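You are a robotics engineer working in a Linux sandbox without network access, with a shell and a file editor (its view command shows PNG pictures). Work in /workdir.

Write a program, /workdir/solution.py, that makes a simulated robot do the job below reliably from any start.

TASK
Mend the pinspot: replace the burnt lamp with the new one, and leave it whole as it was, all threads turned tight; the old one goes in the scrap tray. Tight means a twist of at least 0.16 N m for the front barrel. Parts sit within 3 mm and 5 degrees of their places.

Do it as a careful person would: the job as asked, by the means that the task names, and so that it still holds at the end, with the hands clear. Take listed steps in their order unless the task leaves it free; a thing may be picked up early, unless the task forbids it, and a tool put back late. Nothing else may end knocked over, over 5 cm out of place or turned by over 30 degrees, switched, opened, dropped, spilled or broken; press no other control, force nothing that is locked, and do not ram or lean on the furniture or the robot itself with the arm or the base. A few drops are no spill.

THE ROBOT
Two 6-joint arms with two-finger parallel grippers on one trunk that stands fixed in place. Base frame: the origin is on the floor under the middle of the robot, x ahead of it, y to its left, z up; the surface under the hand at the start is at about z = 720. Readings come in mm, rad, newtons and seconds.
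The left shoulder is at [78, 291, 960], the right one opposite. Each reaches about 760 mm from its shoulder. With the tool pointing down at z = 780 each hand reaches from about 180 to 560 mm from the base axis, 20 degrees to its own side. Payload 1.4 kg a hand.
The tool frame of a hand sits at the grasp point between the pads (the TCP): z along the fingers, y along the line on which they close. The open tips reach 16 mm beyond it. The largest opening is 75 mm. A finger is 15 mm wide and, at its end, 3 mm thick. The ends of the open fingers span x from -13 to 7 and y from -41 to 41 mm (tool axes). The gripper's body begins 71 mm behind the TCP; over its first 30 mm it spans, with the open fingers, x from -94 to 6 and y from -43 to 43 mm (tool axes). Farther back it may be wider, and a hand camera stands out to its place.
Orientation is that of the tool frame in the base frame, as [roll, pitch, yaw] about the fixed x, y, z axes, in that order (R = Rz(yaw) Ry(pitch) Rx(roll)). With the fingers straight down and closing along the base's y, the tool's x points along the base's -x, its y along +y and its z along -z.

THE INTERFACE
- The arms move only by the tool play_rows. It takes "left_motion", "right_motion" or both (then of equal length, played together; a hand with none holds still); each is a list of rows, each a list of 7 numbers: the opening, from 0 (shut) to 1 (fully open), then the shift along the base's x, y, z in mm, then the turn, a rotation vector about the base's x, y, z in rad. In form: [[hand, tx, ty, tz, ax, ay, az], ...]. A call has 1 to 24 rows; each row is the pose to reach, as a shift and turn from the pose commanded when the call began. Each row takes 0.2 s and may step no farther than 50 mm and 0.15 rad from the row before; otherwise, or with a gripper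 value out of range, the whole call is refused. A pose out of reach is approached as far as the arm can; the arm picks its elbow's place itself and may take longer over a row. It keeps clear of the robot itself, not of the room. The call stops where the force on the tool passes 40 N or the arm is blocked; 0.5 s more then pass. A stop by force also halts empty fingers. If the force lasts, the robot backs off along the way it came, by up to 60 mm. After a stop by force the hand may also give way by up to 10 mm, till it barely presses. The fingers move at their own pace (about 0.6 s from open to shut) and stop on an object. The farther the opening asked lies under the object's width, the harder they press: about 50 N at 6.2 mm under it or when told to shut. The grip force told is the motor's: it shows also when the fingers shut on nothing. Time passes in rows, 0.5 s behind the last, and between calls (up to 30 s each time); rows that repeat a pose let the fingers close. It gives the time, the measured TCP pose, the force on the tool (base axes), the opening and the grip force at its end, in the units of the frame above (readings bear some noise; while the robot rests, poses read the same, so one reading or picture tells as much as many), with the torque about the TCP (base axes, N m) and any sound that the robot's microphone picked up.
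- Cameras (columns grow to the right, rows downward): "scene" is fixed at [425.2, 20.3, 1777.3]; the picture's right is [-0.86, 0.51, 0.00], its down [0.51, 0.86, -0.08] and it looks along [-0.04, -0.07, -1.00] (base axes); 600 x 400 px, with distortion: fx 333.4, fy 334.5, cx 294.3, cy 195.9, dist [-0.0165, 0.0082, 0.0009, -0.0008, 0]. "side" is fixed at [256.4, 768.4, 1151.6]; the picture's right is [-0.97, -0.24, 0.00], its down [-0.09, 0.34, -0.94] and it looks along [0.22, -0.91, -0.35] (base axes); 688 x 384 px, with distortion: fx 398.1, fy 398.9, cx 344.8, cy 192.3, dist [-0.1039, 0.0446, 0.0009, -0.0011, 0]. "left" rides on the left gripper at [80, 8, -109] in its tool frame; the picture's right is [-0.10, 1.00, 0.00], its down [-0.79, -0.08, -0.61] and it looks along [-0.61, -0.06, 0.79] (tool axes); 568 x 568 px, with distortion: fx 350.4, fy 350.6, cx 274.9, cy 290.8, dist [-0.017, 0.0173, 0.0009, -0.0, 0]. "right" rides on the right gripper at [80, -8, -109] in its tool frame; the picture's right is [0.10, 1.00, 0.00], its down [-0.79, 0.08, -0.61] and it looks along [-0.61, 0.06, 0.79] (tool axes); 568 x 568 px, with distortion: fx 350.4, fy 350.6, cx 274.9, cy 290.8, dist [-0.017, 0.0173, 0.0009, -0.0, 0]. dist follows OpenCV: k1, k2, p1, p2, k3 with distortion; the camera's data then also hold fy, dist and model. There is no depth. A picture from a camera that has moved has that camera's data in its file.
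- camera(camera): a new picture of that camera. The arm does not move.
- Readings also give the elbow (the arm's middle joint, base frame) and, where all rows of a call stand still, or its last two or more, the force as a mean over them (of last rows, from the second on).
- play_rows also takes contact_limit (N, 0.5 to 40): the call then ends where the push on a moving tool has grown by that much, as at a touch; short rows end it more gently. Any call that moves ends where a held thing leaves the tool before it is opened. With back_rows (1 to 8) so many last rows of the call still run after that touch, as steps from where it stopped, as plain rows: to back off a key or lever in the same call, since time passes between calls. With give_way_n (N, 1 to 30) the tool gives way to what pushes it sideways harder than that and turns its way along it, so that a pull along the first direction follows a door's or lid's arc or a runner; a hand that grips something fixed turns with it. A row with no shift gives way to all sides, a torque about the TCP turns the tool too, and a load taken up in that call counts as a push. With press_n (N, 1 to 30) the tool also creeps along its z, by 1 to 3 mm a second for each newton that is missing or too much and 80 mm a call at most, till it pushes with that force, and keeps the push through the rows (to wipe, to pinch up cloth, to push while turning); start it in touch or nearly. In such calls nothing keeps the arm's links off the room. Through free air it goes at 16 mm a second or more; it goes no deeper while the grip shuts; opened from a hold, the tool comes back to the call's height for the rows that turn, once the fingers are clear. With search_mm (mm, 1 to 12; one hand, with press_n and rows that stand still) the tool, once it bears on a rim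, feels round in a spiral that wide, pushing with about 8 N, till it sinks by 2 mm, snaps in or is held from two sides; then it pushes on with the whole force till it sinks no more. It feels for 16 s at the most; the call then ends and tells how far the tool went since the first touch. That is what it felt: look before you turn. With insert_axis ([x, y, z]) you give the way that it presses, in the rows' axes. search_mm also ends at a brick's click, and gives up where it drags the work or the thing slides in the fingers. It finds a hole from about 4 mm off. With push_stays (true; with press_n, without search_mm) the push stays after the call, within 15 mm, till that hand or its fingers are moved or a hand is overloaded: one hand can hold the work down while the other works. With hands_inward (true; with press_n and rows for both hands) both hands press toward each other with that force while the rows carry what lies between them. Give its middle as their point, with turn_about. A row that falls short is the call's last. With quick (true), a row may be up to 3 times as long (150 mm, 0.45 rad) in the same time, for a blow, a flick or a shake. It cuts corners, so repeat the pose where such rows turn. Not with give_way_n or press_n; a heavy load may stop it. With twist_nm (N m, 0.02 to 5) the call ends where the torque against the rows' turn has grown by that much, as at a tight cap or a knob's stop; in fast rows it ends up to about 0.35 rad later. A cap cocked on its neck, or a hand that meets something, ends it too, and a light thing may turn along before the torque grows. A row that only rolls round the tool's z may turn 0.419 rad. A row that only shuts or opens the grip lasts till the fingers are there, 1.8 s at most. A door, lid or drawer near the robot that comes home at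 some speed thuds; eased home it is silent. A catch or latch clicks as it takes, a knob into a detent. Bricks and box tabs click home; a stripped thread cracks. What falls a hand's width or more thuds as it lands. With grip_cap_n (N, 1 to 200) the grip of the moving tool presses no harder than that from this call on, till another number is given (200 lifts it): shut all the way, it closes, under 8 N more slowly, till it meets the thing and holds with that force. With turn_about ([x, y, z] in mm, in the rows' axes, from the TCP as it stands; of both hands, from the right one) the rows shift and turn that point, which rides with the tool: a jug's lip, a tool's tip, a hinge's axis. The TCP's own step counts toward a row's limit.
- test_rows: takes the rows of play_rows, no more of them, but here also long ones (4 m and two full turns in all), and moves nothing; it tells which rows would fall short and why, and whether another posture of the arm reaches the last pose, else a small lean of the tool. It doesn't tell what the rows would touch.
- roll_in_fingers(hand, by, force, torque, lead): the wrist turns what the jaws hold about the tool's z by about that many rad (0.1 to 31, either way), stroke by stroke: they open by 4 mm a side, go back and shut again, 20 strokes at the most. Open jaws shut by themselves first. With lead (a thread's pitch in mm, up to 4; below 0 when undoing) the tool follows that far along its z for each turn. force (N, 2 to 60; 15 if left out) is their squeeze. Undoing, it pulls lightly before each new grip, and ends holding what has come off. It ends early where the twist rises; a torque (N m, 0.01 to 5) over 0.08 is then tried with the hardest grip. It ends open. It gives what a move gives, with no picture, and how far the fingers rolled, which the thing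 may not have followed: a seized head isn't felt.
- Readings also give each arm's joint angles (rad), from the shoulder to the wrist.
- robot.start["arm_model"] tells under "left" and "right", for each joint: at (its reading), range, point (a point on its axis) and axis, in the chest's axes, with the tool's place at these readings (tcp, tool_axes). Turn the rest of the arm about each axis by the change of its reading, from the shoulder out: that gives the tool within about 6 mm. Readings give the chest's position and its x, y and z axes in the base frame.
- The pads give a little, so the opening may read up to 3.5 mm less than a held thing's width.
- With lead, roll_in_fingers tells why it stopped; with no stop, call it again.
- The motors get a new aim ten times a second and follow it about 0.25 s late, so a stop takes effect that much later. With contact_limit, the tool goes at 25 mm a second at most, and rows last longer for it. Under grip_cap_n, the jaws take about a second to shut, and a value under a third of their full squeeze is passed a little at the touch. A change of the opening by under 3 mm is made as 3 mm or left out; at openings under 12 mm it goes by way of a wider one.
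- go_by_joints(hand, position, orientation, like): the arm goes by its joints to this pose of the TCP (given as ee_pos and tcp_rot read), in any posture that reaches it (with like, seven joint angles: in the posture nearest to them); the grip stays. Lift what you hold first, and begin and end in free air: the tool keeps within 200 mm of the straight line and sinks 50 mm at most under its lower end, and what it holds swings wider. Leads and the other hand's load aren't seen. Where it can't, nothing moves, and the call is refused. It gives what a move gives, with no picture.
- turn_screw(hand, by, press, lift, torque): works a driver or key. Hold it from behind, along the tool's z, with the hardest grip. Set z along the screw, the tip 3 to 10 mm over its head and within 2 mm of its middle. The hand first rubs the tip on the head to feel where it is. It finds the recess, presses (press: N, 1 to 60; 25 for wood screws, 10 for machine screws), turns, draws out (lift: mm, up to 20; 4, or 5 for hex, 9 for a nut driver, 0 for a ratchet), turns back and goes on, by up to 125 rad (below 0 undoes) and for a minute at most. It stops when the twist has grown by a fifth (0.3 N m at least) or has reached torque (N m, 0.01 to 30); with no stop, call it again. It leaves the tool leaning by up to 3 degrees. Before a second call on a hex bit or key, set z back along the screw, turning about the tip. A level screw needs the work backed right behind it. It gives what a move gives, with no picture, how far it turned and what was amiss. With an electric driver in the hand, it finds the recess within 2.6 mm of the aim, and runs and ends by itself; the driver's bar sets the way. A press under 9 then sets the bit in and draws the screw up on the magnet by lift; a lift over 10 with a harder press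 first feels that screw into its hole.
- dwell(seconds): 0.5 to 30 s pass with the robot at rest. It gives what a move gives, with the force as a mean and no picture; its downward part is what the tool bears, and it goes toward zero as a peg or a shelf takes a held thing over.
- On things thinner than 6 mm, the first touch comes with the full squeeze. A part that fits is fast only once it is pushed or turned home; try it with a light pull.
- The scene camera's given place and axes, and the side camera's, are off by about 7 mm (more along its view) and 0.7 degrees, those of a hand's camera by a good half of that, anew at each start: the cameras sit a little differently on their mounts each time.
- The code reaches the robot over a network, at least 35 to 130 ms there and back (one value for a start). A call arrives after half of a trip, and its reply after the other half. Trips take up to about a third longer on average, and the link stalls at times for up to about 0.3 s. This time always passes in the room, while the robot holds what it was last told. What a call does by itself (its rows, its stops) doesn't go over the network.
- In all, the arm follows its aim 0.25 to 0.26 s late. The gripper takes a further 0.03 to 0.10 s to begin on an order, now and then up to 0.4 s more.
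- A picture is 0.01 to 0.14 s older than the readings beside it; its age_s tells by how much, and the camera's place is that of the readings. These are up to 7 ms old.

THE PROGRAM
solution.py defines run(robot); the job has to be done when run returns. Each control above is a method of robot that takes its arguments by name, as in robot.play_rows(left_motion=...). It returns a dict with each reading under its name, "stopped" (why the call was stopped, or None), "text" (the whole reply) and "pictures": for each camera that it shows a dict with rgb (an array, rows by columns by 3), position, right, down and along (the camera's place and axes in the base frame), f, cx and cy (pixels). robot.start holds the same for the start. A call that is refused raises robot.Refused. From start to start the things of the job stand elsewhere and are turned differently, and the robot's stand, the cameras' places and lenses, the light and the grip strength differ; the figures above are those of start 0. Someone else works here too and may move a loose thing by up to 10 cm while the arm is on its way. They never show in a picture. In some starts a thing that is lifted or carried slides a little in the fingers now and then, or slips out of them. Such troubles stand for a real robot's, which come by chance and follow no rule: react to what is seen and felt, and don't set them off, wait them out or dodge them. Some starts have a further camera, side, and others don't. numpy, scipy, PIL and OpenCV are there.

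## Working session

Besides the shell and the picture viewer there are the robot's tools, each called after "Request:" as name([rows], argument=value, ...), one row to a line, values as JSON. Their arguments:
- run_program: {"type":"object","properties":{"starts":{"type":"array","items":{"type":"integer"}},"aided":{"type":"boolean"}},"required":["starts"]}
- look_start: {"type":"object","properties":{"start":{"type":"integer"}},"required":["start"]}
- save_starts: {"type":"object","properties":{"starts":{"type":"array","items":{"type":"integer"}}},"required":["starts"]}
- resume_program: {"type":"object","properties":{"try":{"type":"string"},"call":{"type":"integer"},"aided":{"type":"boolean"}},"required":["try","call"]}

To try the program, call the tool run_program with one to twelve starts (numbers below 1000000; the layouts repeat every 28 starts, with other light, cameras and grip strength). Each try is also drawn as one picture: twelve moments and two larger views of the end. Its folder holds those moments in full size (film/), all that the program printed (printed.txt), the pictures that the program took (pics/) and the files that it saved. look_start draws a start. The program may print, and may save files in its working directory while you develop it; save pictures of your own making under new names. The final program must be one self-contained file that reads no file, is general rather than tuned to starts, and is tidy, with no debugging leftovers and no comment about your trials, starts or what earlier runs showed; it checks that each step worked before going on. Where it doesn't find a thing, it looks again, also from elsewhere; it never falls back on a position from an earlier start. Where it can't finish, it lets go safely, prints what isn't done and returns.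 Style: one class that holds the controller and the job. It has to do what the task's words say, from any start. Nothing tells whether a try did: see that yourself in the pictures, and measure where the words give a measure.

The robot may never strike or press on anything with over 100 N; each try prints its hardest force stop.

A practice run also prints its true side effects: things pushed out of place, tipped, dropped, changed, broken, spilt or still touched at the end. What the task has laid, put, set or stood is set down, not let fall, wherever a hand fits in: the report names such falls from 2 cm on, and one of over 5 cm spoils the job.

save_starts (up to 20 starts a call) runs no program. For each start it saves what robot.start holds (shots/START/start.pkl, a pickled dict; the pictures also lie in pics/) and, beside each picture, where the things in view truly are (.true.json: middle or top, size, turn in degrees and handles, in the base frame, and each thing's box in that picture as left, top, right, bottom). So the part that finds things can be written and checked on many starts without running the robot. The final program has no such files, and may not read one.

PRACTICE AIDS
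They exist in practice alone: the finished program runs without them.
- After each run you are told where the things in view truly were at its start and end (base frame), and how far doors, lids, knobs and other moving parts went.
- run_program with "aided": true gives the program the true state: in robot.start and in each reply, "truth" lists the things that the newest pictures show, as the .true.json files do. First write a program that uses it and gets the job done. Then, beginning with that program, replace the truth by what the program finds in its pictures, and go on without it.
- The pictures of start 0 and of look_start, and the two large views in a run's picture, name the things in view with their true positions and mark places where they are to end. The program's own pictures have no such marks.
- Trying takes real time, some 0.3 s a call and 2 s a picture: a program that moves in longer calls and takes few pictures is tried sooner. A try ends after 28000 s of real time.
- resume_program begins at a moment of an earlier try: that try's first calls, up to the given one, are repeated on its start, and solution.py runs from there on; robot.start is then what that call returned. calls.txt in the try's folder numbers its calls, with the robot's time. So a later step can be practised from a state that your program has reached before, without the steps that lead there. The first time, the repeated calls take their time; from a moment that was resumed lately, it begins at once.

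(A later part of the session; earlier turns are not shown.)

Request:
run_program(starts=[0,1,4,19], aided=true)

```text
start 0: the program ran to its end; ended at 599 s after 286 calls; force stops 0; side effects: ps barrel is still touched; picture: runs/030_start0/film.png
truly, at the start (base frame, mm): amber filter lens middle [405.0, 30.0, 848.0], turned -90.0 degrees; new lamp middle [422.0, 278.0, 734.0], turned -62.0 degrees; front barrel middle [405.0, 30.0, 826.0], turned -90.0 degrees; scrap tray top [408.0, -300.0, 724.0], turned -52.0 degrees; pinspot body middle [405.0, 30.0, 758.0], turned -90.0 degrees; lamp block middle [326.0, 314.0, 729.0], turned -77.0 degrees; scrap tray middle [408.0, -300.0, 736.0], turned -52.0 degrees
truly, at the end (base frame, mm): lens tube middle [403.0, 29.0, 817.0], turned -90.0 degrees; amber filter lens middle [403.0, 30.0, 848.0], turned -89.0 degrees; new lamp middle [403.0, 28.0, 804.0], turned 138.0 degrees; front barrel middle [405.0, 32.0, 891.0], turned -72.0 degrees; burnt lamp middle [400.0, -268.0, 738.0], turned -166.0 degrees; scrap tray top [408.0, -300.0, 724.0], turned -52.0 degrees; pinspot body middle [403.0, 28.0, 758.0], turned -89.0 degrees; lamp block middle [326.0, 314.0, 729.0], turned -77.0 degrees; pinspot leaflet middle [725.0, 77.0, 853.0], turned -102.0 degrees; scrap tray middle [408.0, -300.0, 736.0], turned -52.0 degrees
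FAILED RuntimeError('the front barrel sticks on its way down')

start 1: the program ran to its end; ended at 346 s after 162 calls; force stops 0; side effects: none; picture: runs/030_start1/film.png
truly, at the start (base frame, mm): amber filter lens middle [455.0, -20.0, 848.0], turned -90.0 degrees; new lamp middle [438.0, 264.0, 733.0], turned 97.0 degrees; front barrel middle [455.0, -20.0, 826.0], turned -90.0 degrees; scrap tray top [390.0, -321.0, 724.0], turned -61.0 degrees; lamp block middle [398.0, 225.0, 729.0], turned -118.0 degrees; pinspot body middle [455.0, -20.0, 758.0], turned -90.0 degrees; scrap tray middle [390.0, -321.0, 736.0], turned -61.0 degrees; pinspot leaflet middle [679.0, -52.0, 853.0], turned -94.0 degrees
truly, at the end (base frame, mm): lens tube middle [454.0, -22.0, 817.0], turned -88.0 degrees; amber filter lens middle [558.0, -45.0, 730.0], turned 49.0 degrees; new lamp middle [438.0, 264.0, 733.0], turned 97.0 degrees; front barrel middle [479.0, -178.0, 766.0], turned -89.0 degrees; burnt lamp middle [453.0, -21.0, 804.0], turned -89.0 degrees; scrap tray top [390.0, -321.0, 724.0], turned -61.0 degrees; pinspot body middle [453.0, -21.0, 758.0], turned -89.0 degrees; scrap tray middle [390.0, -321.0, 736.0], turned -61.0 degrees; pinspot leaflet middle [680.0, -52.0, 853.0], turned -95.0 degrees; lamp block middle [398.0, 225.0, 729.0], turned -118.0 degrees
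FAILED RuntimeError('the right arm has no clear way to [437. -33. 874.]')

start 4: the program ran to its end; ended at 586 s after 278 calls; force stops 0; side effects: none; picture: runs/030_start4/film.png
truly, at the start (base frame, mm): amber filter lens middle [355.0, 30.0, 848.0], turned -90.0 degrees; new lamp middle [411.0, 350.0, 734.0], turned 86.0 degrees; front barrel middle [355.0, 30.0, 826.0], turned -90.0 degrees; scrap tray top [283.0, -200.0, 724.0], turned -95.0 degrees; lamp block middle [280.0, 180.0, 729.0], turned -79.0 degrees; pinspot body middle [355.0, 30.0, 758.0], turned -90.0 degrees; scrap tray middle [283.0, -200.0, 736.0], turned -95.0 degrees; pinspot leaflet middle [577.0, 121.0, 853.0], turned -90.0 degrees
truly, at the end (base frame, mm): lens tube middle [462.0, -260.0, 747.0], turned -131.0 degrees; amber filter lens middle [463.0, -259.0, 778.0], turned -132.0 degrees; new lamp middle [349.0, 31.0, 804.0], turned 165.0 degrees; front barrel middle [444.0, -149.0, 766.0], turned -92.0 degrees; burnt lamp middle [282.0, -218.0, 737.0], turned -21.0 degrees; scrap tray top [283.0, -200.0, 724.0], turned -95.0 degrees; scrap tray middle [283.0, -200.0, 736.0], turned -95.0 degrees; pinspot body middle [349.0, 31.0, 758.0], turned -90.0 degrees; lamp block middle [280.0, 180.0, 729.0], turned -79.0 degrees; pinspot leaflet middle [594.0, 118.0, 853.0], turned -94.0 degrees
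FAILED RuntimeError('the lens tube is not where it was')

start 19: the program ran to its end; ended at 469 s after 220 calls; force stops 0; side effects: ps lamp is still touched; picture: runs/030_start19/film.png
truly, at the start (base frame, mm): amber filter lens middle [505.0, -120.0, 848.0], turned -90.0 degrees; new lamp middle [439.0, 115.0, 734.0], turned -162.0 degrees; front barrel middle [505.0, -120.0, 826.0], turned -90.0 degrees; scrap tray top [448.0, -441.0, 724.0], turned -113.0 degrees; pinspot body middle [505.0, -120.0, 758.0], turned -90.0 degrees; scrap tray middle [448.0, -441.0, 736.0], turned -113.0 degrees
truly, at the end (base frame, mm): lens tube middle [586.0, -277.0, 747.0], turned -60.0 degrees; amber filter lens middle [586.0, -277.0, 778.0], turned -61.0 degrees; new lamp middle [505.0, -125.0, 835.0], turned 91.0 degrees; front barrel middle [467.0, -276.0, 766.0], turned -82.0 degrees; burnt lamp middle [457.0, -437.0, 737.0], turned 156.0 degrees; scrap tray top [448.0, -441.0, 724.0], turned -113.0 degrees; pinspot body middle [504.0, -121.0, 758.0], turned -90.0 degrees; pinspot leaflet middle [740.0, -201.0, 853.0], turned -79.0 degrees; scrap tray middle [448.0, -441.0, 736.0], turned -113.0 degrees; lamp block middle [676.0, 95.0, 729.0], turned -119.0 degrees
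FAILED RuntimeError('the left arm does not reach [ 497. -129.  851.]')
```

```bash
cd /workdir; ls; wc -l src/*.py wrap.py dv.py solution.py; cat solution.py wrap.py
```

```text
__pycache__
build.sh
cal0.pkl
cal3.pkl
calib.pkl
core.py
dev.py
dv.py
fing.pkl
fit.py
kin.py
mont.py
mount.pkl
pics
prof.py
runs
sfm.py
shots
solution.py
src
start0
summ.py
t1.py
t10.py
t11.py
t12.py
t13.py
t14.py
t15.py
t16.py
t17.py
t18.py
t19.py
t2.py
t20.py
t21.py
t3.py
t4.py
t5.py
t6.py
t7.py
t8.py
t9.py
v
v0.pkl
vis.py
wrap.py
  111 src/1_geometry.py
  194 src/2_vision.py
  223 src/3_models.py
  328 src/5_robot.py
  492 src/6_job.py
   46 wrap.py
   46 dv.py
    6 solution.py
 1446 total
import sys; sys.path.insert(0,'/workdir')
from wrap import *
def run(robot):
    out=sys.stdout; sys.stdout=open('log.txt','w',buffering=1)
    try: Job(Spy(robot)).go()
    except Exception as e: traceback.print_exc(file=sys.stdout); print('FAILED',repr(e),file=out)
"""dev wrapper: logs truth, keeps checkpoints"""
import sys,time,pickle,os,traceback
sys.path.insert(0,'/workdir')
from core import *
import core
np.set_printoptions(precision=1,suppress=True,linewidth=200)
class Spy:
    def __init__(s,robot,n=0): s.r=robot; s.start=robot.start; s.Refused=robot.Refused; s.n=n; s.truth={}; s.pic=None; s.note(robot.start)
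    def note(s,o):
        s.last=o
        if 'heard' in o['text']: print('    ',s.n,[l for l in o['text'].split('\n') if 'heard' in l],[k for k in o if 'hear' in k or 'sound' in k])
        for t in o.get('truth') or []:
            if 'centre' in t: s.truth[t['name']]=t
        return o
    def __getattr__(s,name):
        def call(**k):
            o=getattr(s.r,name)(**k); s.n+=1; return s.note(o)
        return call
class Job(PinspotRepair):
    def say(s,*a): print(f"[{s.robot.n} t{s.reply['clock']:.0f} c{time.process_time():.0f}]",*a,flush=True)
    def tr(s,*names):
        for n in names:
            t=s.robot.truth.get(n)
            if t: s.say('   truth',n,t['centre'],'yaw',t['yaw'],'tilt',t['tilt'])
    def go(s):
        k=0
        while True:
            more=s.advance(); k+=1
            s.say('state',[p.name for p in s.fitted],'held',[a.held and a.held.name for a in(s.left,s.right)],'scrapped',s.scrapped,'tight',s.tight)
            s.mark(f'{s.robot.n}')
            if not more: break
    def mark(s,name):
        d={k:v for k,v in s.__dict__.items() if k not in('robot','reply')}
        pickle.dump((s.robot.n,d),open(f'state_{name}.pkl','wb'))
    def look(s,arm):
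        v=super().look(arm); v.n=s.robot.n
        pic=s.robot.last['pictures'][arm.name]; os.makedirs('views',exist_ok=True)
        pickle.dump(dict(pic=pic,place=v.place,axes=v.axes,q=v.q,opening=v.opening,tool=true_pose(arm,v.q),truth=dict(s.robot.truth),arm=arm.name,pinspot=s.pinspot,held=arm.held and arm.held.name,grasp=arm.grasp),open(f'views/{v.n:03d}.pkl','wb'))
        return v
    @classmethod
    def resume(cls,robot,f):
        n,d=pickle.load(open('/workdir/runs/'+f,'rb')); s=cls.__new__(cls); s.__dict__.update(d); s.robot=Spy(robot,n)
        for p in s.parts+[getattr(s,k) for k in('tube','lens') if hasattr(s,k)]:
            for k,v in vars(core).items():
                if isinstance(v,np.ndarray) and k.isupper() and v.shape==p.profile.shape and np.allclose(v,p.profile,atol=.6): p.profile=v
        s.read(robot.start); return s
```

```bash
cd /workdir; cat src/1_geometry.py src/2_vision.py
```

```text
"""Mend the pinspot: open it, change the lamp, close it again.

The motors' readings are off by degrees, so each arm first calibrates its hand camera on its own
fingers and its joints on the pinspot. From then on every part is placed by fitting its outline in
the hand camera's pictures, on the table as well as in the fingers. Lengths are in mm.
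"""
from types import SimpleNamespace as Record

import cv2
import numpy as np
from scipy.ndimage import map_coordinates
from scipy.optimize import least_squares
from scipy.spatial.transform import Rotation

DEG = np.pi / 180
X, Y, UP = np.eye(3)
TABLE = 720.0
TIGHT = 0.16  # N m
JOINTS = [0, 1, 3, 4, 5, 6]  # the third of the seven readings belongs to no joint


# ---------------------------------------------------------------- rotations and arm kinematics

def norm(v):
    return np.linalg.norm(v, axis=-1)


def unit(v):
    return v / np.maximum(norm(v), 1e-12)[..., None]


def cross(a, b):
    return a[..., [1, 2, 0]] * b[..., [2, 0, 1]] - a[..., [2, 0, 1]] * b[..., [1, 2, 0]]


def wrap(angle):
    return (angle + np.pi) % (2 * np.pi) - np.pi


def heading(v):
    return np.arctan2(v[1], v[0])


def level(azimuth):
    return np.array([np.cos(azimuth), np.sin(azimuth), 0.0])


def rotation(vector):
    return cv2.Rodrigues(np.asarray(vector, float))[0]


def turn_of(matrix):
    return Rotation.from_matrix(matrix).as_rotvec()


def swing(a, b):
    """The least rotation that takes direction a to direction b."""
    axis = cross(a, b)
    return rotation(unit(axis) * np.arctan2(norm(axis), a @ b))


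def leaning(azimuth, lean):
    """Tool axes with the fingers tipped from straight down toward the azimuth, the camera behind."""
    return rotation(UP * azimuth) @ rotation(-Y * lean) @ np.diag([-1.0, 1.0, -1.0])


def forward(arm, q):
    """Tool place, tool axes and Jacobian at these joint angles."""
    R, t, points, axes = np.eye(3), np.zeros(3), np.empty((6, 3)), np.empty((6, 3))
    for i in range(6):
        points[i], axes[i] = R @ arm.points[i] + t, R @ arm.axes[i]
        R = R @ rotation(arm.axes[i] * (q[i] - arm.rest[i]))
        t = points[i] - R @ arm.points[i]
    p = R @ arm.tcp + t
    return p, R @ arm.frame, np.vstack([cross(axes, p - points).T, axes.T])


def inverse(arm, p, R, q):
    """Joint angles near q that give this pose, or None."""
    scale = np.array([.005] * 3 + [1] * 3)
    for _ in range(30):
        p0, R0, J = forward(arm, q)
        error, J = np.r_[p - p0, turn_of(R @ R0.T)] * scale, J * scale[:, None]
        if norm(error) < 3e-5:
            return q
        step = np.linalg.solve(J.T @ J + 1e-4 * np.eye(6), J.T @ error)
        q = q + step * min(1, .5 / abs(step).max())
        q[2] = max(q[2], .02)
    return None


def true_pose(arm, q):
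    p, R, _ = forward(arm, q + arm.offsets)
    return p + arm.shift, R


def posture(arm, p, R, q=None, margin=.03):
    """The joint readings at which the tool truly has this pose, or None if it is out of reach."""
    q = inverse(arm, p - arm.shift, R, (arm.rest if q is None else q) + arm.offsets)
    if q is None:
        return None
    q = q - arm.offsets
    return q if min((q - arm.limits[:, 0]).min(), (arm.limits[:, 1] - q).min()) > margin else None


def eased(count):
    """Shares of a move for so many rows, speeding up and slowing down over a few of them."""
    i = np.arange(count) + .5
    speed = np.minimum(np.minimum(i, count - i), 4)
    return np.cumsum(speed) / speed.sum()


# ---------------------------------------------------------------- pictures and edge fitting
# An edge sample is a row: point (3), tangent (3), outward direction (3), kind of step.

BRIGHTER, DARKER, ANY = 1, -1, 0  # what the outside of an edge is, beside its inside
UNSEEN, WOOD, DARK, PALE, AMBER, RED = range(6)


def sort_colours(rgb):
    """Name each pixel's colour, taking the picture's wood as the measure of its light and cast."""
    logs = np.log(cv2.GaussianBlur(rgb, (0, 0), .8) + 6)
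    warm, red, grey = logs[..., 0] - logs[..., 2], logs[..., 0] - logs[..., 1], rgb.mean(2)
    like_wood = (warm > .1) & (warm < .8)
    for _ in range(3):
        wood = like_wood & (grey > 60) & (red < .3)
        warmth, redness, light = (np.median(x[wood]) for x in (warm, red, grey)) if wood.sum() > 500 else (.35, .12, 135)
        like_wood = abs(warm - warmth) < .2
    colours = np.where(grey < .62 * light, DARK, PALE)
    colours[(warm > warmth - .17) & (grey > .3 * light)] = WOOD
    lit = rgb[..., 0] > .35 * light
    colours[lit & (warm > warmth + .55)] = AMBER
    colours[lit & (red > redness + .25) & (warm - warmth < 1.3 * (red - redness))] = RED
    return colours.astype(np.uint8)


def make_view(picture):
    rgb = cv2.GaussianBlur(np.asarray(picture["rgb"], np.float32), (0, 0), .6)
    warmth = cv2.GaussianBlur(rgb[..., 0] - rgb[..., 2], (0, 0), .6)
    axes = np.array([picture["right"], picture["down"], picture["along"]], float).T
    return Record(grey=rgb.mean(2), warmth=warmth, colours=sort_colours(rgb), blind=np.zeros(rgb.shape[:2], bool),
                  place=np.array(picture["position"], float), axes=Rotation.from_matrix(axes).as_matrix(),
                  focal=np.array([picture["f"], picture.get("fy", picture["f"])]),
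                  centre=np.array([picture["cx"], picture["cy"]]),
                  dist=np.array(picture.get("dist", [0] * 5), float))


def project(view, points):
    local = (points - view.place) @ view.axes
    depth = np.maximum(local[..., 2], 1e-3)
    x, y = np.clip(local[..., 0] / depth, -9, 9), np.clip(local[..., 1] / depth, -9, 9)
    k1, k2, p1, p2, k3 = view.dist
    r2 = np.minimum(x * x + y * y, 2.5)
    gain = 1 + r2 * (k1 + r2 * (k2 + r2 * k3))
    return np.stack([x * gain + 2 * p1 * x * y + p2 * (r2 + 2 * x * x),
                     y * gain + 2 * p2 * x * y + p1 * (r2 + 2 * y * y)], -1) * view.focal + view.centre


def sight(view, pixel, height):
    """The point at this height that the pixel shows."""
    plain = (np.reshape(pixel, (1, 1, 2)) - view.centre) / view.focal
    ray = view.axes @ np.r_[cv2.undistortPoints(plain, np.eye(3), view.dist).ravel(), 1]
    return view.place + ray * (height - view.place[2]) / ray[2]


def pick(image, pixels, outside=0):
    """The image's values at the nearest pixels."""
    i = np.round(pixels).astype(int)
    x, y = np.clip(i[..., 0], 0, image.shape[1] - 1), np.clip(i[..., 1], 0, image.shape[0] - 1)
    return np.where((x == i[..., 0]) & (y == i[..., 1]), image[y, x], outside)


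def shadow(view, hulls, grow=0):
    """The pixels covered by these convex bodies."""
    mask = np.zeros(view.grey.shape, np.uint8)
    for hull in hulls:
        cv2.fillConvexPoly(mask, cv2.convexHull(np.round(project(view, hull)).astype(np.int32)), 1)
    return cv2.dilate(mask, np.ones((2 * grow + 1,) * 2, np.uint8)) > 0


def masked(view, hulls):
    """The view with these convex bodies blanked out as well."""
    return Record(**{**vars(view), "blind": view.blind | shadow(view, hulls, 4)})


def line(a, b, outward, kind, count):
    a, b = np.array(a, float), np.array(b, float)
    share = (np.arange(count)[:, None] + .5) / count
    return np.c_[a + share * (b - a), np.tile(np.r_[unit(b - a), outward, kind], (count, 1))]


def hidden(profile, points, eye):
    """Which points does a solid of revolution about z hide from the eye?"""
    way = points[:, None] + unit(eye - points)[:, None] * np.arange(3, 160, 3.)[:, None]
    radius = np.interp(way[..., 2], profile[:, 1] + 1e-6 * np.arange(len(profile)), profile[:, 0], 0, 0)
    return (np.hypot(way[..., 0], way[..., 1]) < radius - .3).any(1)


def outline(profile, eye, spacing=2.5):
    """Edge samples of a solid of revolution about z. Its profile runs from the foot to the top in
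    rows of radius, height and a mark: 0 for no edge, 1 for the outline only, 2 for a visible ring."""
    r, z, mark = profile.T
    steps = np.diff(profile[:, :2], axis=0)
    nr, nz = unit(steps)[:, 1], -unit(steps)[:, 0]
    reach, toward = np.hypot(eye[0], eye[1]), heading(eye)
    rows = []
    for i in range(len(steps)):
        lever = nr[i] * r[i] - nz[i] * (eye[2] - z[i])
        if mark[i] and mark[i + 1] and abs(lever) < nr[i] * reach and norm(steps[i]) > spacing:
            for side in (-1, 1):
                e = level(toward + side * np.arccos(lever / (nr[i] * reach)))
                rows.append(line(e * r[i] + UP * z[i], e * r[i + 1] + UP * z[i + 1], e * nr[i] + UP * nz[i],
                                 ANY, int(norm(steps[i]) / spacing)))
        if i and mark[i]:
            angle = np.linspace(-np.pi, np.pi, 2 * int(np.pi * r[i] / spacing) + 1, endpoint=False)
            below, above = (nr[k] * (reach * np.cos(angle) - r[i]) + nz[k] * (eye[2] - z[i]) > 0 for k in (i - 1, i))
            convex = nr[i - 1] * nz[i] - nz[i - 1] * nr[i] > 0
            e = level(0)[None] * np.cos(toward + angle)[:, None] + Y * np.sin(toward + angle)[:, None]
            ring = np.c_[e * r[i] + UP * z[i], cross(UP, e), e * (nr[i - 1] + nr[i]) + UP * (nz[i - 1] + nz[i]), 0 * angle]
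            ring[below & above, 6:9] = (e * steps[i, 0] + UP * steps[i, 1])[below & above]
            rows.append(ring[(below != above) & convex | below & above & (mark[i] == 2)])
    rows = np.vstack(rows)
    return rows[~hidden(profile, rows[:, :3], eye)]


def image_edges(view, model, p, R):
    """The model's edge samples that are in sight: points, pixels, outward normals and kinds."""
    rows = model((view.place - p) @ R)
    points = p + rows[:, :3] @ R.T
    pixels = project(view, points)
    along = project(view, points + .5 * rows[:, 3:6] @ R.T) - pixels
    out = project(view, points + .5 * rows[:, 6:9] @ R.T) - pixels
    normals = unit(along[:, ::-1] * [1, -1])
    normals *= np.where((normals * out).sum(1) < 0, -1, 1)[:, None]
    seen = ~pick(view.blind, pixels, True) & (pixels > 3).all(1) & (pixels < np.array(view.grey.shape[::-1]) - 4).all(1)
    return points[seen], pixels[seen], normals[seen], rows[seen, 9]


def find_edges(view, pixels, normals, kinds, span):
    """How far along its normal each edge truly lies, and whether there is one."""
    offsets = np.arange(-span - 1, span + 1.01, .5)
    at = pixels[:, None] + offsets[:, None] * normals[:, None]
    at = at + np.array([-1, 0, 1])[:, None, None, None] * (normals[:, ::-1] * [-1, 1])[:, None]
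    grey, warmth = (map_coordinates(image, [at[..., 1], at[..., 0]], order=1, mode="nearest").mean(0)
                    for image in (view.grey, view.warmth))
    grey, warmth, offsets = grey[:, 2:] - grey[:, :-2], warmth[:, 2:] - warmth[:, :-2], offsets[1:-1]
    step = np.where(kinds[:, None] == ANY, np.hypot(grey, warmth), grey * kinds[:, None])
    k = np.argmax((step * np.exp(-.5 * (offsets / (1.2 * span)) ** 2))[:, 1:-1], 1) + 1
    a, b, c = (step[np.arange(len(k)), k + j] for j in (-1, 0, 1))
    shift = offsets[k] + .25 * (a - c) / np.minimum(a - 2 * b + c, -1e-6)
    return shift - .18 * kinds, (b >= a) & (b >= c) & (b > 5)  # blur shifts an edge to its dark side


def trust(shifts, turns, frame=np.eye(3)):
    """The information matrix of a pose known to these spreads along and about the frame's axes."""
    both = np.kron(np.eye(2), frame)
    return both @ np.diag(np.r_[np.ones(3) * shifts, np.ones(3) * turns * DEG] ** -2.) @ both.T


def fit_pose(sightings, p, R, prior, spans=(8, 5, 3, 2, 2), centre=None):
    """Fit a pose to the edges in (view, model) pairs. The prior holds about the centre pose.
    The score is the share of edge samples that are met."""
    p0, R0 = centre or (p, R)
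    fit = Record(p=p, R=R, score=0.0, count=0, information=np.zeros((6, 6)))
    for span in spans:
        slopes, gaps, total = [np.zeros((0, 6))], [np.zeros(0)], 0
        for view, model in sightings:
            points, pixels, normals, kinds = image_edges(view, model, fit.p, fit.R)
            if len(points):
                gap, found = find_edges(view, pixels, normals, kinds, span)
                slope = np.stack([((project(view, points + .1 * e) - pixels) * normals).sum(1) * 10 for e in np.eye(3)], 1)
                slopes.append(np.c_[slope, cross(points - fit.p, slope)][found])
                gaps.append(gap[found])
                total += len(points)
        J, gap, x = np.vstack(slopes), np.concatenate(gaps), np.zeros(6)
        off = np.r_[fit.p - p0, turn_of(fit.R @ R0.T)]
        for width in (max(span * .6, 1), max(span * .35, .6), max(span * .25, .5), max(span * .25, .5)):
            weight = 2 / (1 + ((J @ x - gap) / width) ** 2) ** 2
            fit.information = J.T @ (J * weight[:, None])
            x = np.linalg.solve(fit.information + prior, J.T @ (weight * gap) - prior @ off)
        fit.p, fit.R = fit.p + x[:3], rotation(x[3:]) @ fit.R
        fit.count = int((abs(J @ x - gap) < 1).sum())
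        fit.score = fit.count / max(total, 30)
    return fit


def best_shift(view, model, p, R, shifts):
    """Of these shifts of the model, the one that lays it best on the picture's edges, and how well."""
    points, _, normals, kinds = image_edges(view, model, p, R)
    if len(points) < 10:
        return np.zeros(3), 0.0
    keep = slice(None, None, 1 + len(points) // 100)
    soft = cv2.GaussianBlur(np.log(view.grey + 15), (0, 0), 2)
    gy, gx = np.where(view.blind, 0, np.gradient(soft))
    pixels = project(view, points[keep] + shifts[:, None])
    step = pick(gx, pixels) * normals[keep, 0] + pick(gy, pixels) * normals[keep, 1]
    merit = np.clip(np.where(kinds[keep] == ANY, abs(step), step * kinds[keep]), -.02, .1).mean(1)
    return shifts[merit.argmax()], merit.max()


def lattice(frame, spans, steps):
    """Shifts along the frame's axes, up to the spans both ways."""
    ticks = [np.arange(-(span // step), span // step + 1) * step for span, step in zip(spans, steps)]
    return np.stack(np.meshgrid(*ticks), -1).reshape(-1, 3) @ frame.T
```

```bash
cd /workdir; cat src/3_models.py
```

```text
# ---------------------------------------------------------------- the shapes of things

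# Corners of a finger in tool axes, y counted outward from its pad.
FINGER = np.array([[5.4, 0, 15.9], [-8, 0, 15.1], [-38.6, .5, -28], [8, 1.6, 13.2], [8.2, 6.3, -14.3],
                   [8.5, 18.8, -44.6], [8.5, 22, -64], [-64, 0, -64], [-64, 22, -64]])
PALM = np.array([[9, y, z] for y in (-48, 0, 48) for z in (-58, -110)], float)

# Profiles of the round parts, and the heights at which they sit on the pinspot.
LAMP = np.array([[0, 0, 0], [8, 0, 1], [8, 20, 1], [13.4, 26.8, 1], [17.05, 35.8, 1], [17.05, 46.7, 1], [0, 46.7, 0]])
STACK = np.array([[0, 0, 0], [22.7, 0, 1], [22.7, 55.3, 2], [22.7, 68.6, 1], [0, 68.6, 0]])
BARREL = np.array([[0, 0, 0], [27.4, 0, 1], [28.05, .7, 1], [28.05, 91.3, 1], [27.4, 92, 1], [0, 92, 0]])
SOCKET = np.array([[0, 59, 0], [28, 59, 0], [28, 60, 0], [23, 60, 2], [23, 69.3, 1], [17.4, 69.3, 0], [17.4, 75.6, 1],
                   [9, 75.6, 2], [0, 75.6, 0]])
HOUSING = np.array([[0, 12, 0], [31, 12, 0], [31, 59, 0], [0, 59, 0]])
KNOBS = np.array([[x, y, z] for x in (-16, 16) for y in (-47, 47) for z in (12, 52)], float)
SOCKET_TOP = 75.6
LAMP_LIES = 75.5 * DEG  # the tilt of a lamp on its side
RING = np.array([level(angle) for angle in np.arange(24) * np.pi / 12])


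def fingers(opening):
    return [FINGER * [1, side, 1] + Y * side * opening / 2 for side in (-1, 1)]


def finger_edges(opening, origin):
    rows = []
    for side, (tip, heel, root, nail, joint, knuckle, *_) in zip((-1, 1), fingers(opening)):
        rows += [line(nail, joint, Y * side, BRIGHTER, 12), line(joint, knuckle, Y * side, BRIGHTER, 12),
                 line(.7 * tip + .3 * nail, .3 * tip + .7 * nail, UP, BRIGHTER, 3)]
        if opening > 50:
            rows += [line(tip, heel, -Y * side, BRIGHTER, 6), line(heel, root, -Y * side, BRIGHTER, 16)]
    rows = np.vstack(rows)
    rows[:, :3] -= origin + .05 * rows[:, 6:9]
    return lambda eye: rows


def plate_edges(eye):
    """The pinspot's foot plate, with its rounded edges, and the label on it."""
    rows = []
    for out, half, length in ((X, 60, 71), (-X, 60, 71), (Y, 75, 56), (-Y, 75, 56)):
        along = cross(UP, out)
        core = out * (half - 3) + UP * (5 if eye @ out > half else 9.3)
        normal = unit(cross(along, eye - core))
        normal *= np.sign(normal @ out)
        rows.append(line(core + 3 * normal - along * length, core + 3 * normal + along * length, normal, BRIGHTER, 30))
    for x, out in ((-54, -X), (-38, X)):
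        rows.append(line([x, -33, 12.5], [x, 33, 12.5], out, DARKER, 16))
    for out in (Y, -Y):
        rows.append(line(out * 35 + [-52, 0, 12.5], out * 35 + [-40, 0, 12.5], out, DARKER, 6))
    return np.vstack(rows)


def block_edges(eye):
    """The top of the lamp's block, and the hole in it."""
    rows = [line(30 * (out - cross(UP, out)), 30 * (out + cross(UP, out)), out, DARKER, 14) for out in (X, Y, -X, -Y)]
    rows += [line(9 * out - cross(UP, out), 9 * out + cross(UP, out), out, BRIGHTER, 1) for out in RING]
    return np.vstack(rows) + np.r_[0, 0, 18, np.zeros(7)]


def round_edges(profile, sunk=0):
    """The edge model of a round part, less a length at its foot that is out of sight."""
    def model(eye):
        rows = outline(profile, eye, profile[:, 0].max() / 10)
        return rows[rows[:, 2] >= sunk]
    return model


def round_hull(profile, p, R):
    """Points on the rings of a round part."""
    return p + np.vstack([RING * r + UP * z for r, z, _ in profile[1:-1]]) @ R.T


def round_pieces(profile, p, R):
    """A round part as convex pieces."""
    points = round_hull(profile, p, R)
    return [points[i:i + 2 * len(RING)] for i in range(0, len(points) - len(RING), len(RING))]


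def pinspot_edges(part):
    """The edge model of the pinspot with this part as its outermost one, or with none."""
    def model(eye):
        rows = plate_edges(eye)
        way = rows[:, None, :3] + unit(eye - rows[:, :3])[:, None] * np.arange(0, 120, 4.)[:, None]
        rows = rows[~((way > KNOBS.min(0)) & (way < KNOBS.max(0))).all(2).any(1) & ~hidden(HOUSING, rows[:, :3], eye)]
        rows = np.vstack([rows[~hidden(SOCKET, rows[:, :3], eye)], outline(SOCKET, eye)])
        if part is None:
            return rows
        cover = part.profile + [.6, part.seat, 0]
        rows = rows[~hidden(cover, rows[:, :3], eye)]
        if part.profile is BARREL:
            barrel = outline(BARREL + [0, part.seat, 0], eye, 4)
            barrel[:, 9] = BRIGHTER
            rows = np.vstack([rows[(rows[:, 2] < 20)], barrel[barrel[:, 2] > part.seat + 25]])
        return rows
    return model


def hand_points(opening):
    """Points all over the hand, its camera and its wrist, in tool axes."""
    share = np.linspace(0, 1, 7)[:, None]
    points = [f[a] + share * (f[b] - f[a]) for f in fingers(opening)
              for a, b in ((0, 1), (1, 2), (3, 4), (4, 5), (2, 7), (5, 6), (7, 8))]
    points.append(lattice(np.eye(3), (52, 48, 20), (13, 12, 20)) + [-44, 0, -86])
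    points.append(lattice(np.eye(3), (20, 30, 20), (20, 15, 20)) + [84, 0, -116])
    points.append(lattice(np.eye(3), (45, 45, 50), (22.5, 22.5, 50)) + [0, 0, -170])
    return np.vstack(points)


# ---------------------------------------------------------------- maps of the table

CELL = 3.0
CELLS = np.stack(np.meshgrid(np.arange(120, 900, CELL), np.arange(-690, 690, CELL), indexing="ij"), -1)


def cell_of(points):
    """Column and row of the map's cell under each point."""
    return ((points[..., :2] - CELLS[0, 0]) / CELL)[..., ::-1]


def from_above(view, height=TABLE, image=None):
    """The view's colours, or another image of it, laid out on a level plane."""
    points = np.dstack([CELLS, np.full(CELLS.shape[:2], height)])
    laid = pick(np.where(view.blind, UNSEEN, view.colours if image is None else image), project(view, points), UNSEEN)
    steep = norm(CELLS - view.place[:2]) < 3 * (view.place[2] - height)
    return np.where(steep & ((points - view.place) @ view.axes[:, 2] > 30), laid, UNSEEN)


def ring_mean(values, inner, outer):
    """For each cell, the mean of the values between two distances from it."""
    reach = int(outer / CELL)
    distance = np.hypot(*np.mgrid[-reach:reach + 1, -reach:reach + 1]) * CELL
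    ring = (distance >= inner) & (distance <= outer)
    return cv2.filter2D(values.astype(np.float32), -1, ring / ring.sum())


def peaks(merit, least, count, apart):
    """The best cells of a map that lie this far apart."""
    merit = merit.copy()
    for _ in range(count):
        i = np.unravel_index(merit.argmax(), merit.shape)
        if merit[i] > least:
            yield i
        merit[norm(CELLS - CELLS[i]) < apart] = least


def find_rectangles(colours, colour, halves, count):
    """The likeliest places and turns for a rectangle of this colour with wood all round it."""
    evidence = (colours == colour).astype(np.float32) - (colours == WOOD)
    reach = int((norm(np.array(halves)) + 18) / CELL)
    offsets = np.stack(np.mgrid[-reach:reach + 1, -reach:reach + 1], -1) * CELL
    yaws, merits = np.arange(-90, 90, 5) * DEG, []
    for yaw in yaws:
        outside = (abs(offsets @ rotation(UP * yaw)[:2, :2]) - halves).max(-1)
        inner, border = outside < 0, (outside >= 0) & (outside < 15)
        merits.append(cv2.filter2D(evidence, -1, inner / inner.sum() - border / border.sum()) / 2)
    best, turns = np.max(merits, 0), yaws[np.argmax(merits, 0)]
    return [Record(p=np.r_[CELLS[i], TABLE], R=rotation(UP * turns[i]), score=best[i]) for i in peaks(best, .3, count, min(halves))]


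def find_block(view):
    """The lamp's block is as brown as the table: it is told by its dark hole and its edges."""
    grey = from_above(view, TABLE + 18, view.grey)
    seen, light = ring_mean(grey > 0, 0, 26) > .9, np.log(grey + 10)
    fits = [fit_pose([(view, block_edges)], np.r_[CELLS[i], TABLE], rotation(UP * yaw * DEG), trust([4, 4, 1.5], [.5, .5, 10]), (5, 3, 2))
            for i in peaks(seen * (ring_mean(light, 12, 26) - ring_mean(light, 0, 7)) * (ring_mean(from_above(view, TABLE + 18) == WOOD, 0, 26) > .8), .25, 2, 30)
            for yaw in range(0, 90, 15)]
    return max((fit for fit in fits if fit.score > .6 and fit.count > 40), key=lambda fit: fit.score, default=None)


def match_shadow(view, evidence, hulls, reach):
    """How well the bodies' shadow covers a patch of evidence, and at which shift of up to so many pixels."""
    inner = shadow(view, hulls)
    if inner.sum() < 50:
        return -1.0, np.zeros(2)
    grow = int(2 + np.sqrt(inner.sum()) / 10)
    outer = cv2.dilate(inner.astype(np.uint8), np.ones((2 * grow + 1,) * 2, np.uint8))
    x, y, w, h = cv2.boundingRect(outer)
    inner, border = inner[y:y + h, x:x + w], ((outer > 0) & ~inner)[y:y + h, x:x + w]
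    patch = np.pad(evidence, reach)[y:y + h + 2 * reach, x:x + w + 2 * reach]
    merits = cv2.matchTemplate(patch, np.float32(inner / inner.sum() - border / max(border.sum(), 1)), cv2.TM_CCORR) / 2
    _, merit, _, at = cv2.minMaxLoc(merits)
    return merit, np.array(at) - reach


def resting_poses(part):
    """The ways in which a round part rests on the table, its middle over the origin."""
    for tilt in (0, LAMP_LIES, np.pi) if part.profile is LAMP else (0, np.pi / 2):
        for yaw in np.arange(0, 360, 20) * DEG if 0 < tilt < np.pi else [0]:
            R = rotation(UP * yaw) @ rotation(Y * tilt)
            middle = R[:, 2] * part.profile[-1, 1] / 2
            yield np.r_[-middle[:2], TABLE - round_hull(part.profile, 0, R)[:, 2].min()], R


def fit_resting(views, part, p, R, doubt=6):
    """Fit the pose of a part that stands or lies on the table."""
    frame = rotation(UP * heading(R[:, 2]))
    fit = fit_pose([(view, round_edges(part.profile)) for view in views], p, R, trust([doubt, doubt, 1], [.3, .3, 12], frame), (6, 4, 3, 2, 2))
    fit.standing = fit.R[2, 2] > .95
    return fit


def find_round(view, part, where):
    """Search these cells of the table for a round part, standing or lying: first by colour, then by its edges."""
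    radius, length = part.profile[:, :2].max(0)
    evidence = np.float32(np.isin(view.colours, part.colours)) - (view.colours == WOOD)
    evidence[view.blind] = 0
    laid = from_above(view, TABLE + length / 2, evidence)
    found = []
    for i in peaks(where * (ring_mean(laid, 0, radius) - ring_mean(laid, .7 * length, .7 * length + 12)), .4, 3, length):
        guesses = []
        for p, R in resting_poses(part):
            middle = p + R[:, 2] * length / 2
            pixel = project(view, np.r_[CELLS[i], TABLE + length / 2])
            p = p + sight(view, pixel, middle[2]) - middle
            merit, shift = match_shadow(view, evidence, round_pieces(part.profile, p, R), int(length / 2 * view.focal[0] / norm(p - view.place)))
            guesses.append((merit, p + sight(view, pixel + shift, middle[2]) - sight(view, pixel, middle[2]), R))
        for merit, p, R in sorted(guesses, key=lambda guess: -guess[0])[:4]:
            if merit > .4:
                fit = fit_resting([view], part, p, R)
                fit.merit = match_shadow(view, evidence, round_pieces(part.profile, fit.p, fit.R), 0)[0]
                found.append(fit)
    return max((fit for fit in found if fit.merit > .4 and fit.score > .4), key=lambda fit: fit.merit + fit.score, default=None)
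```

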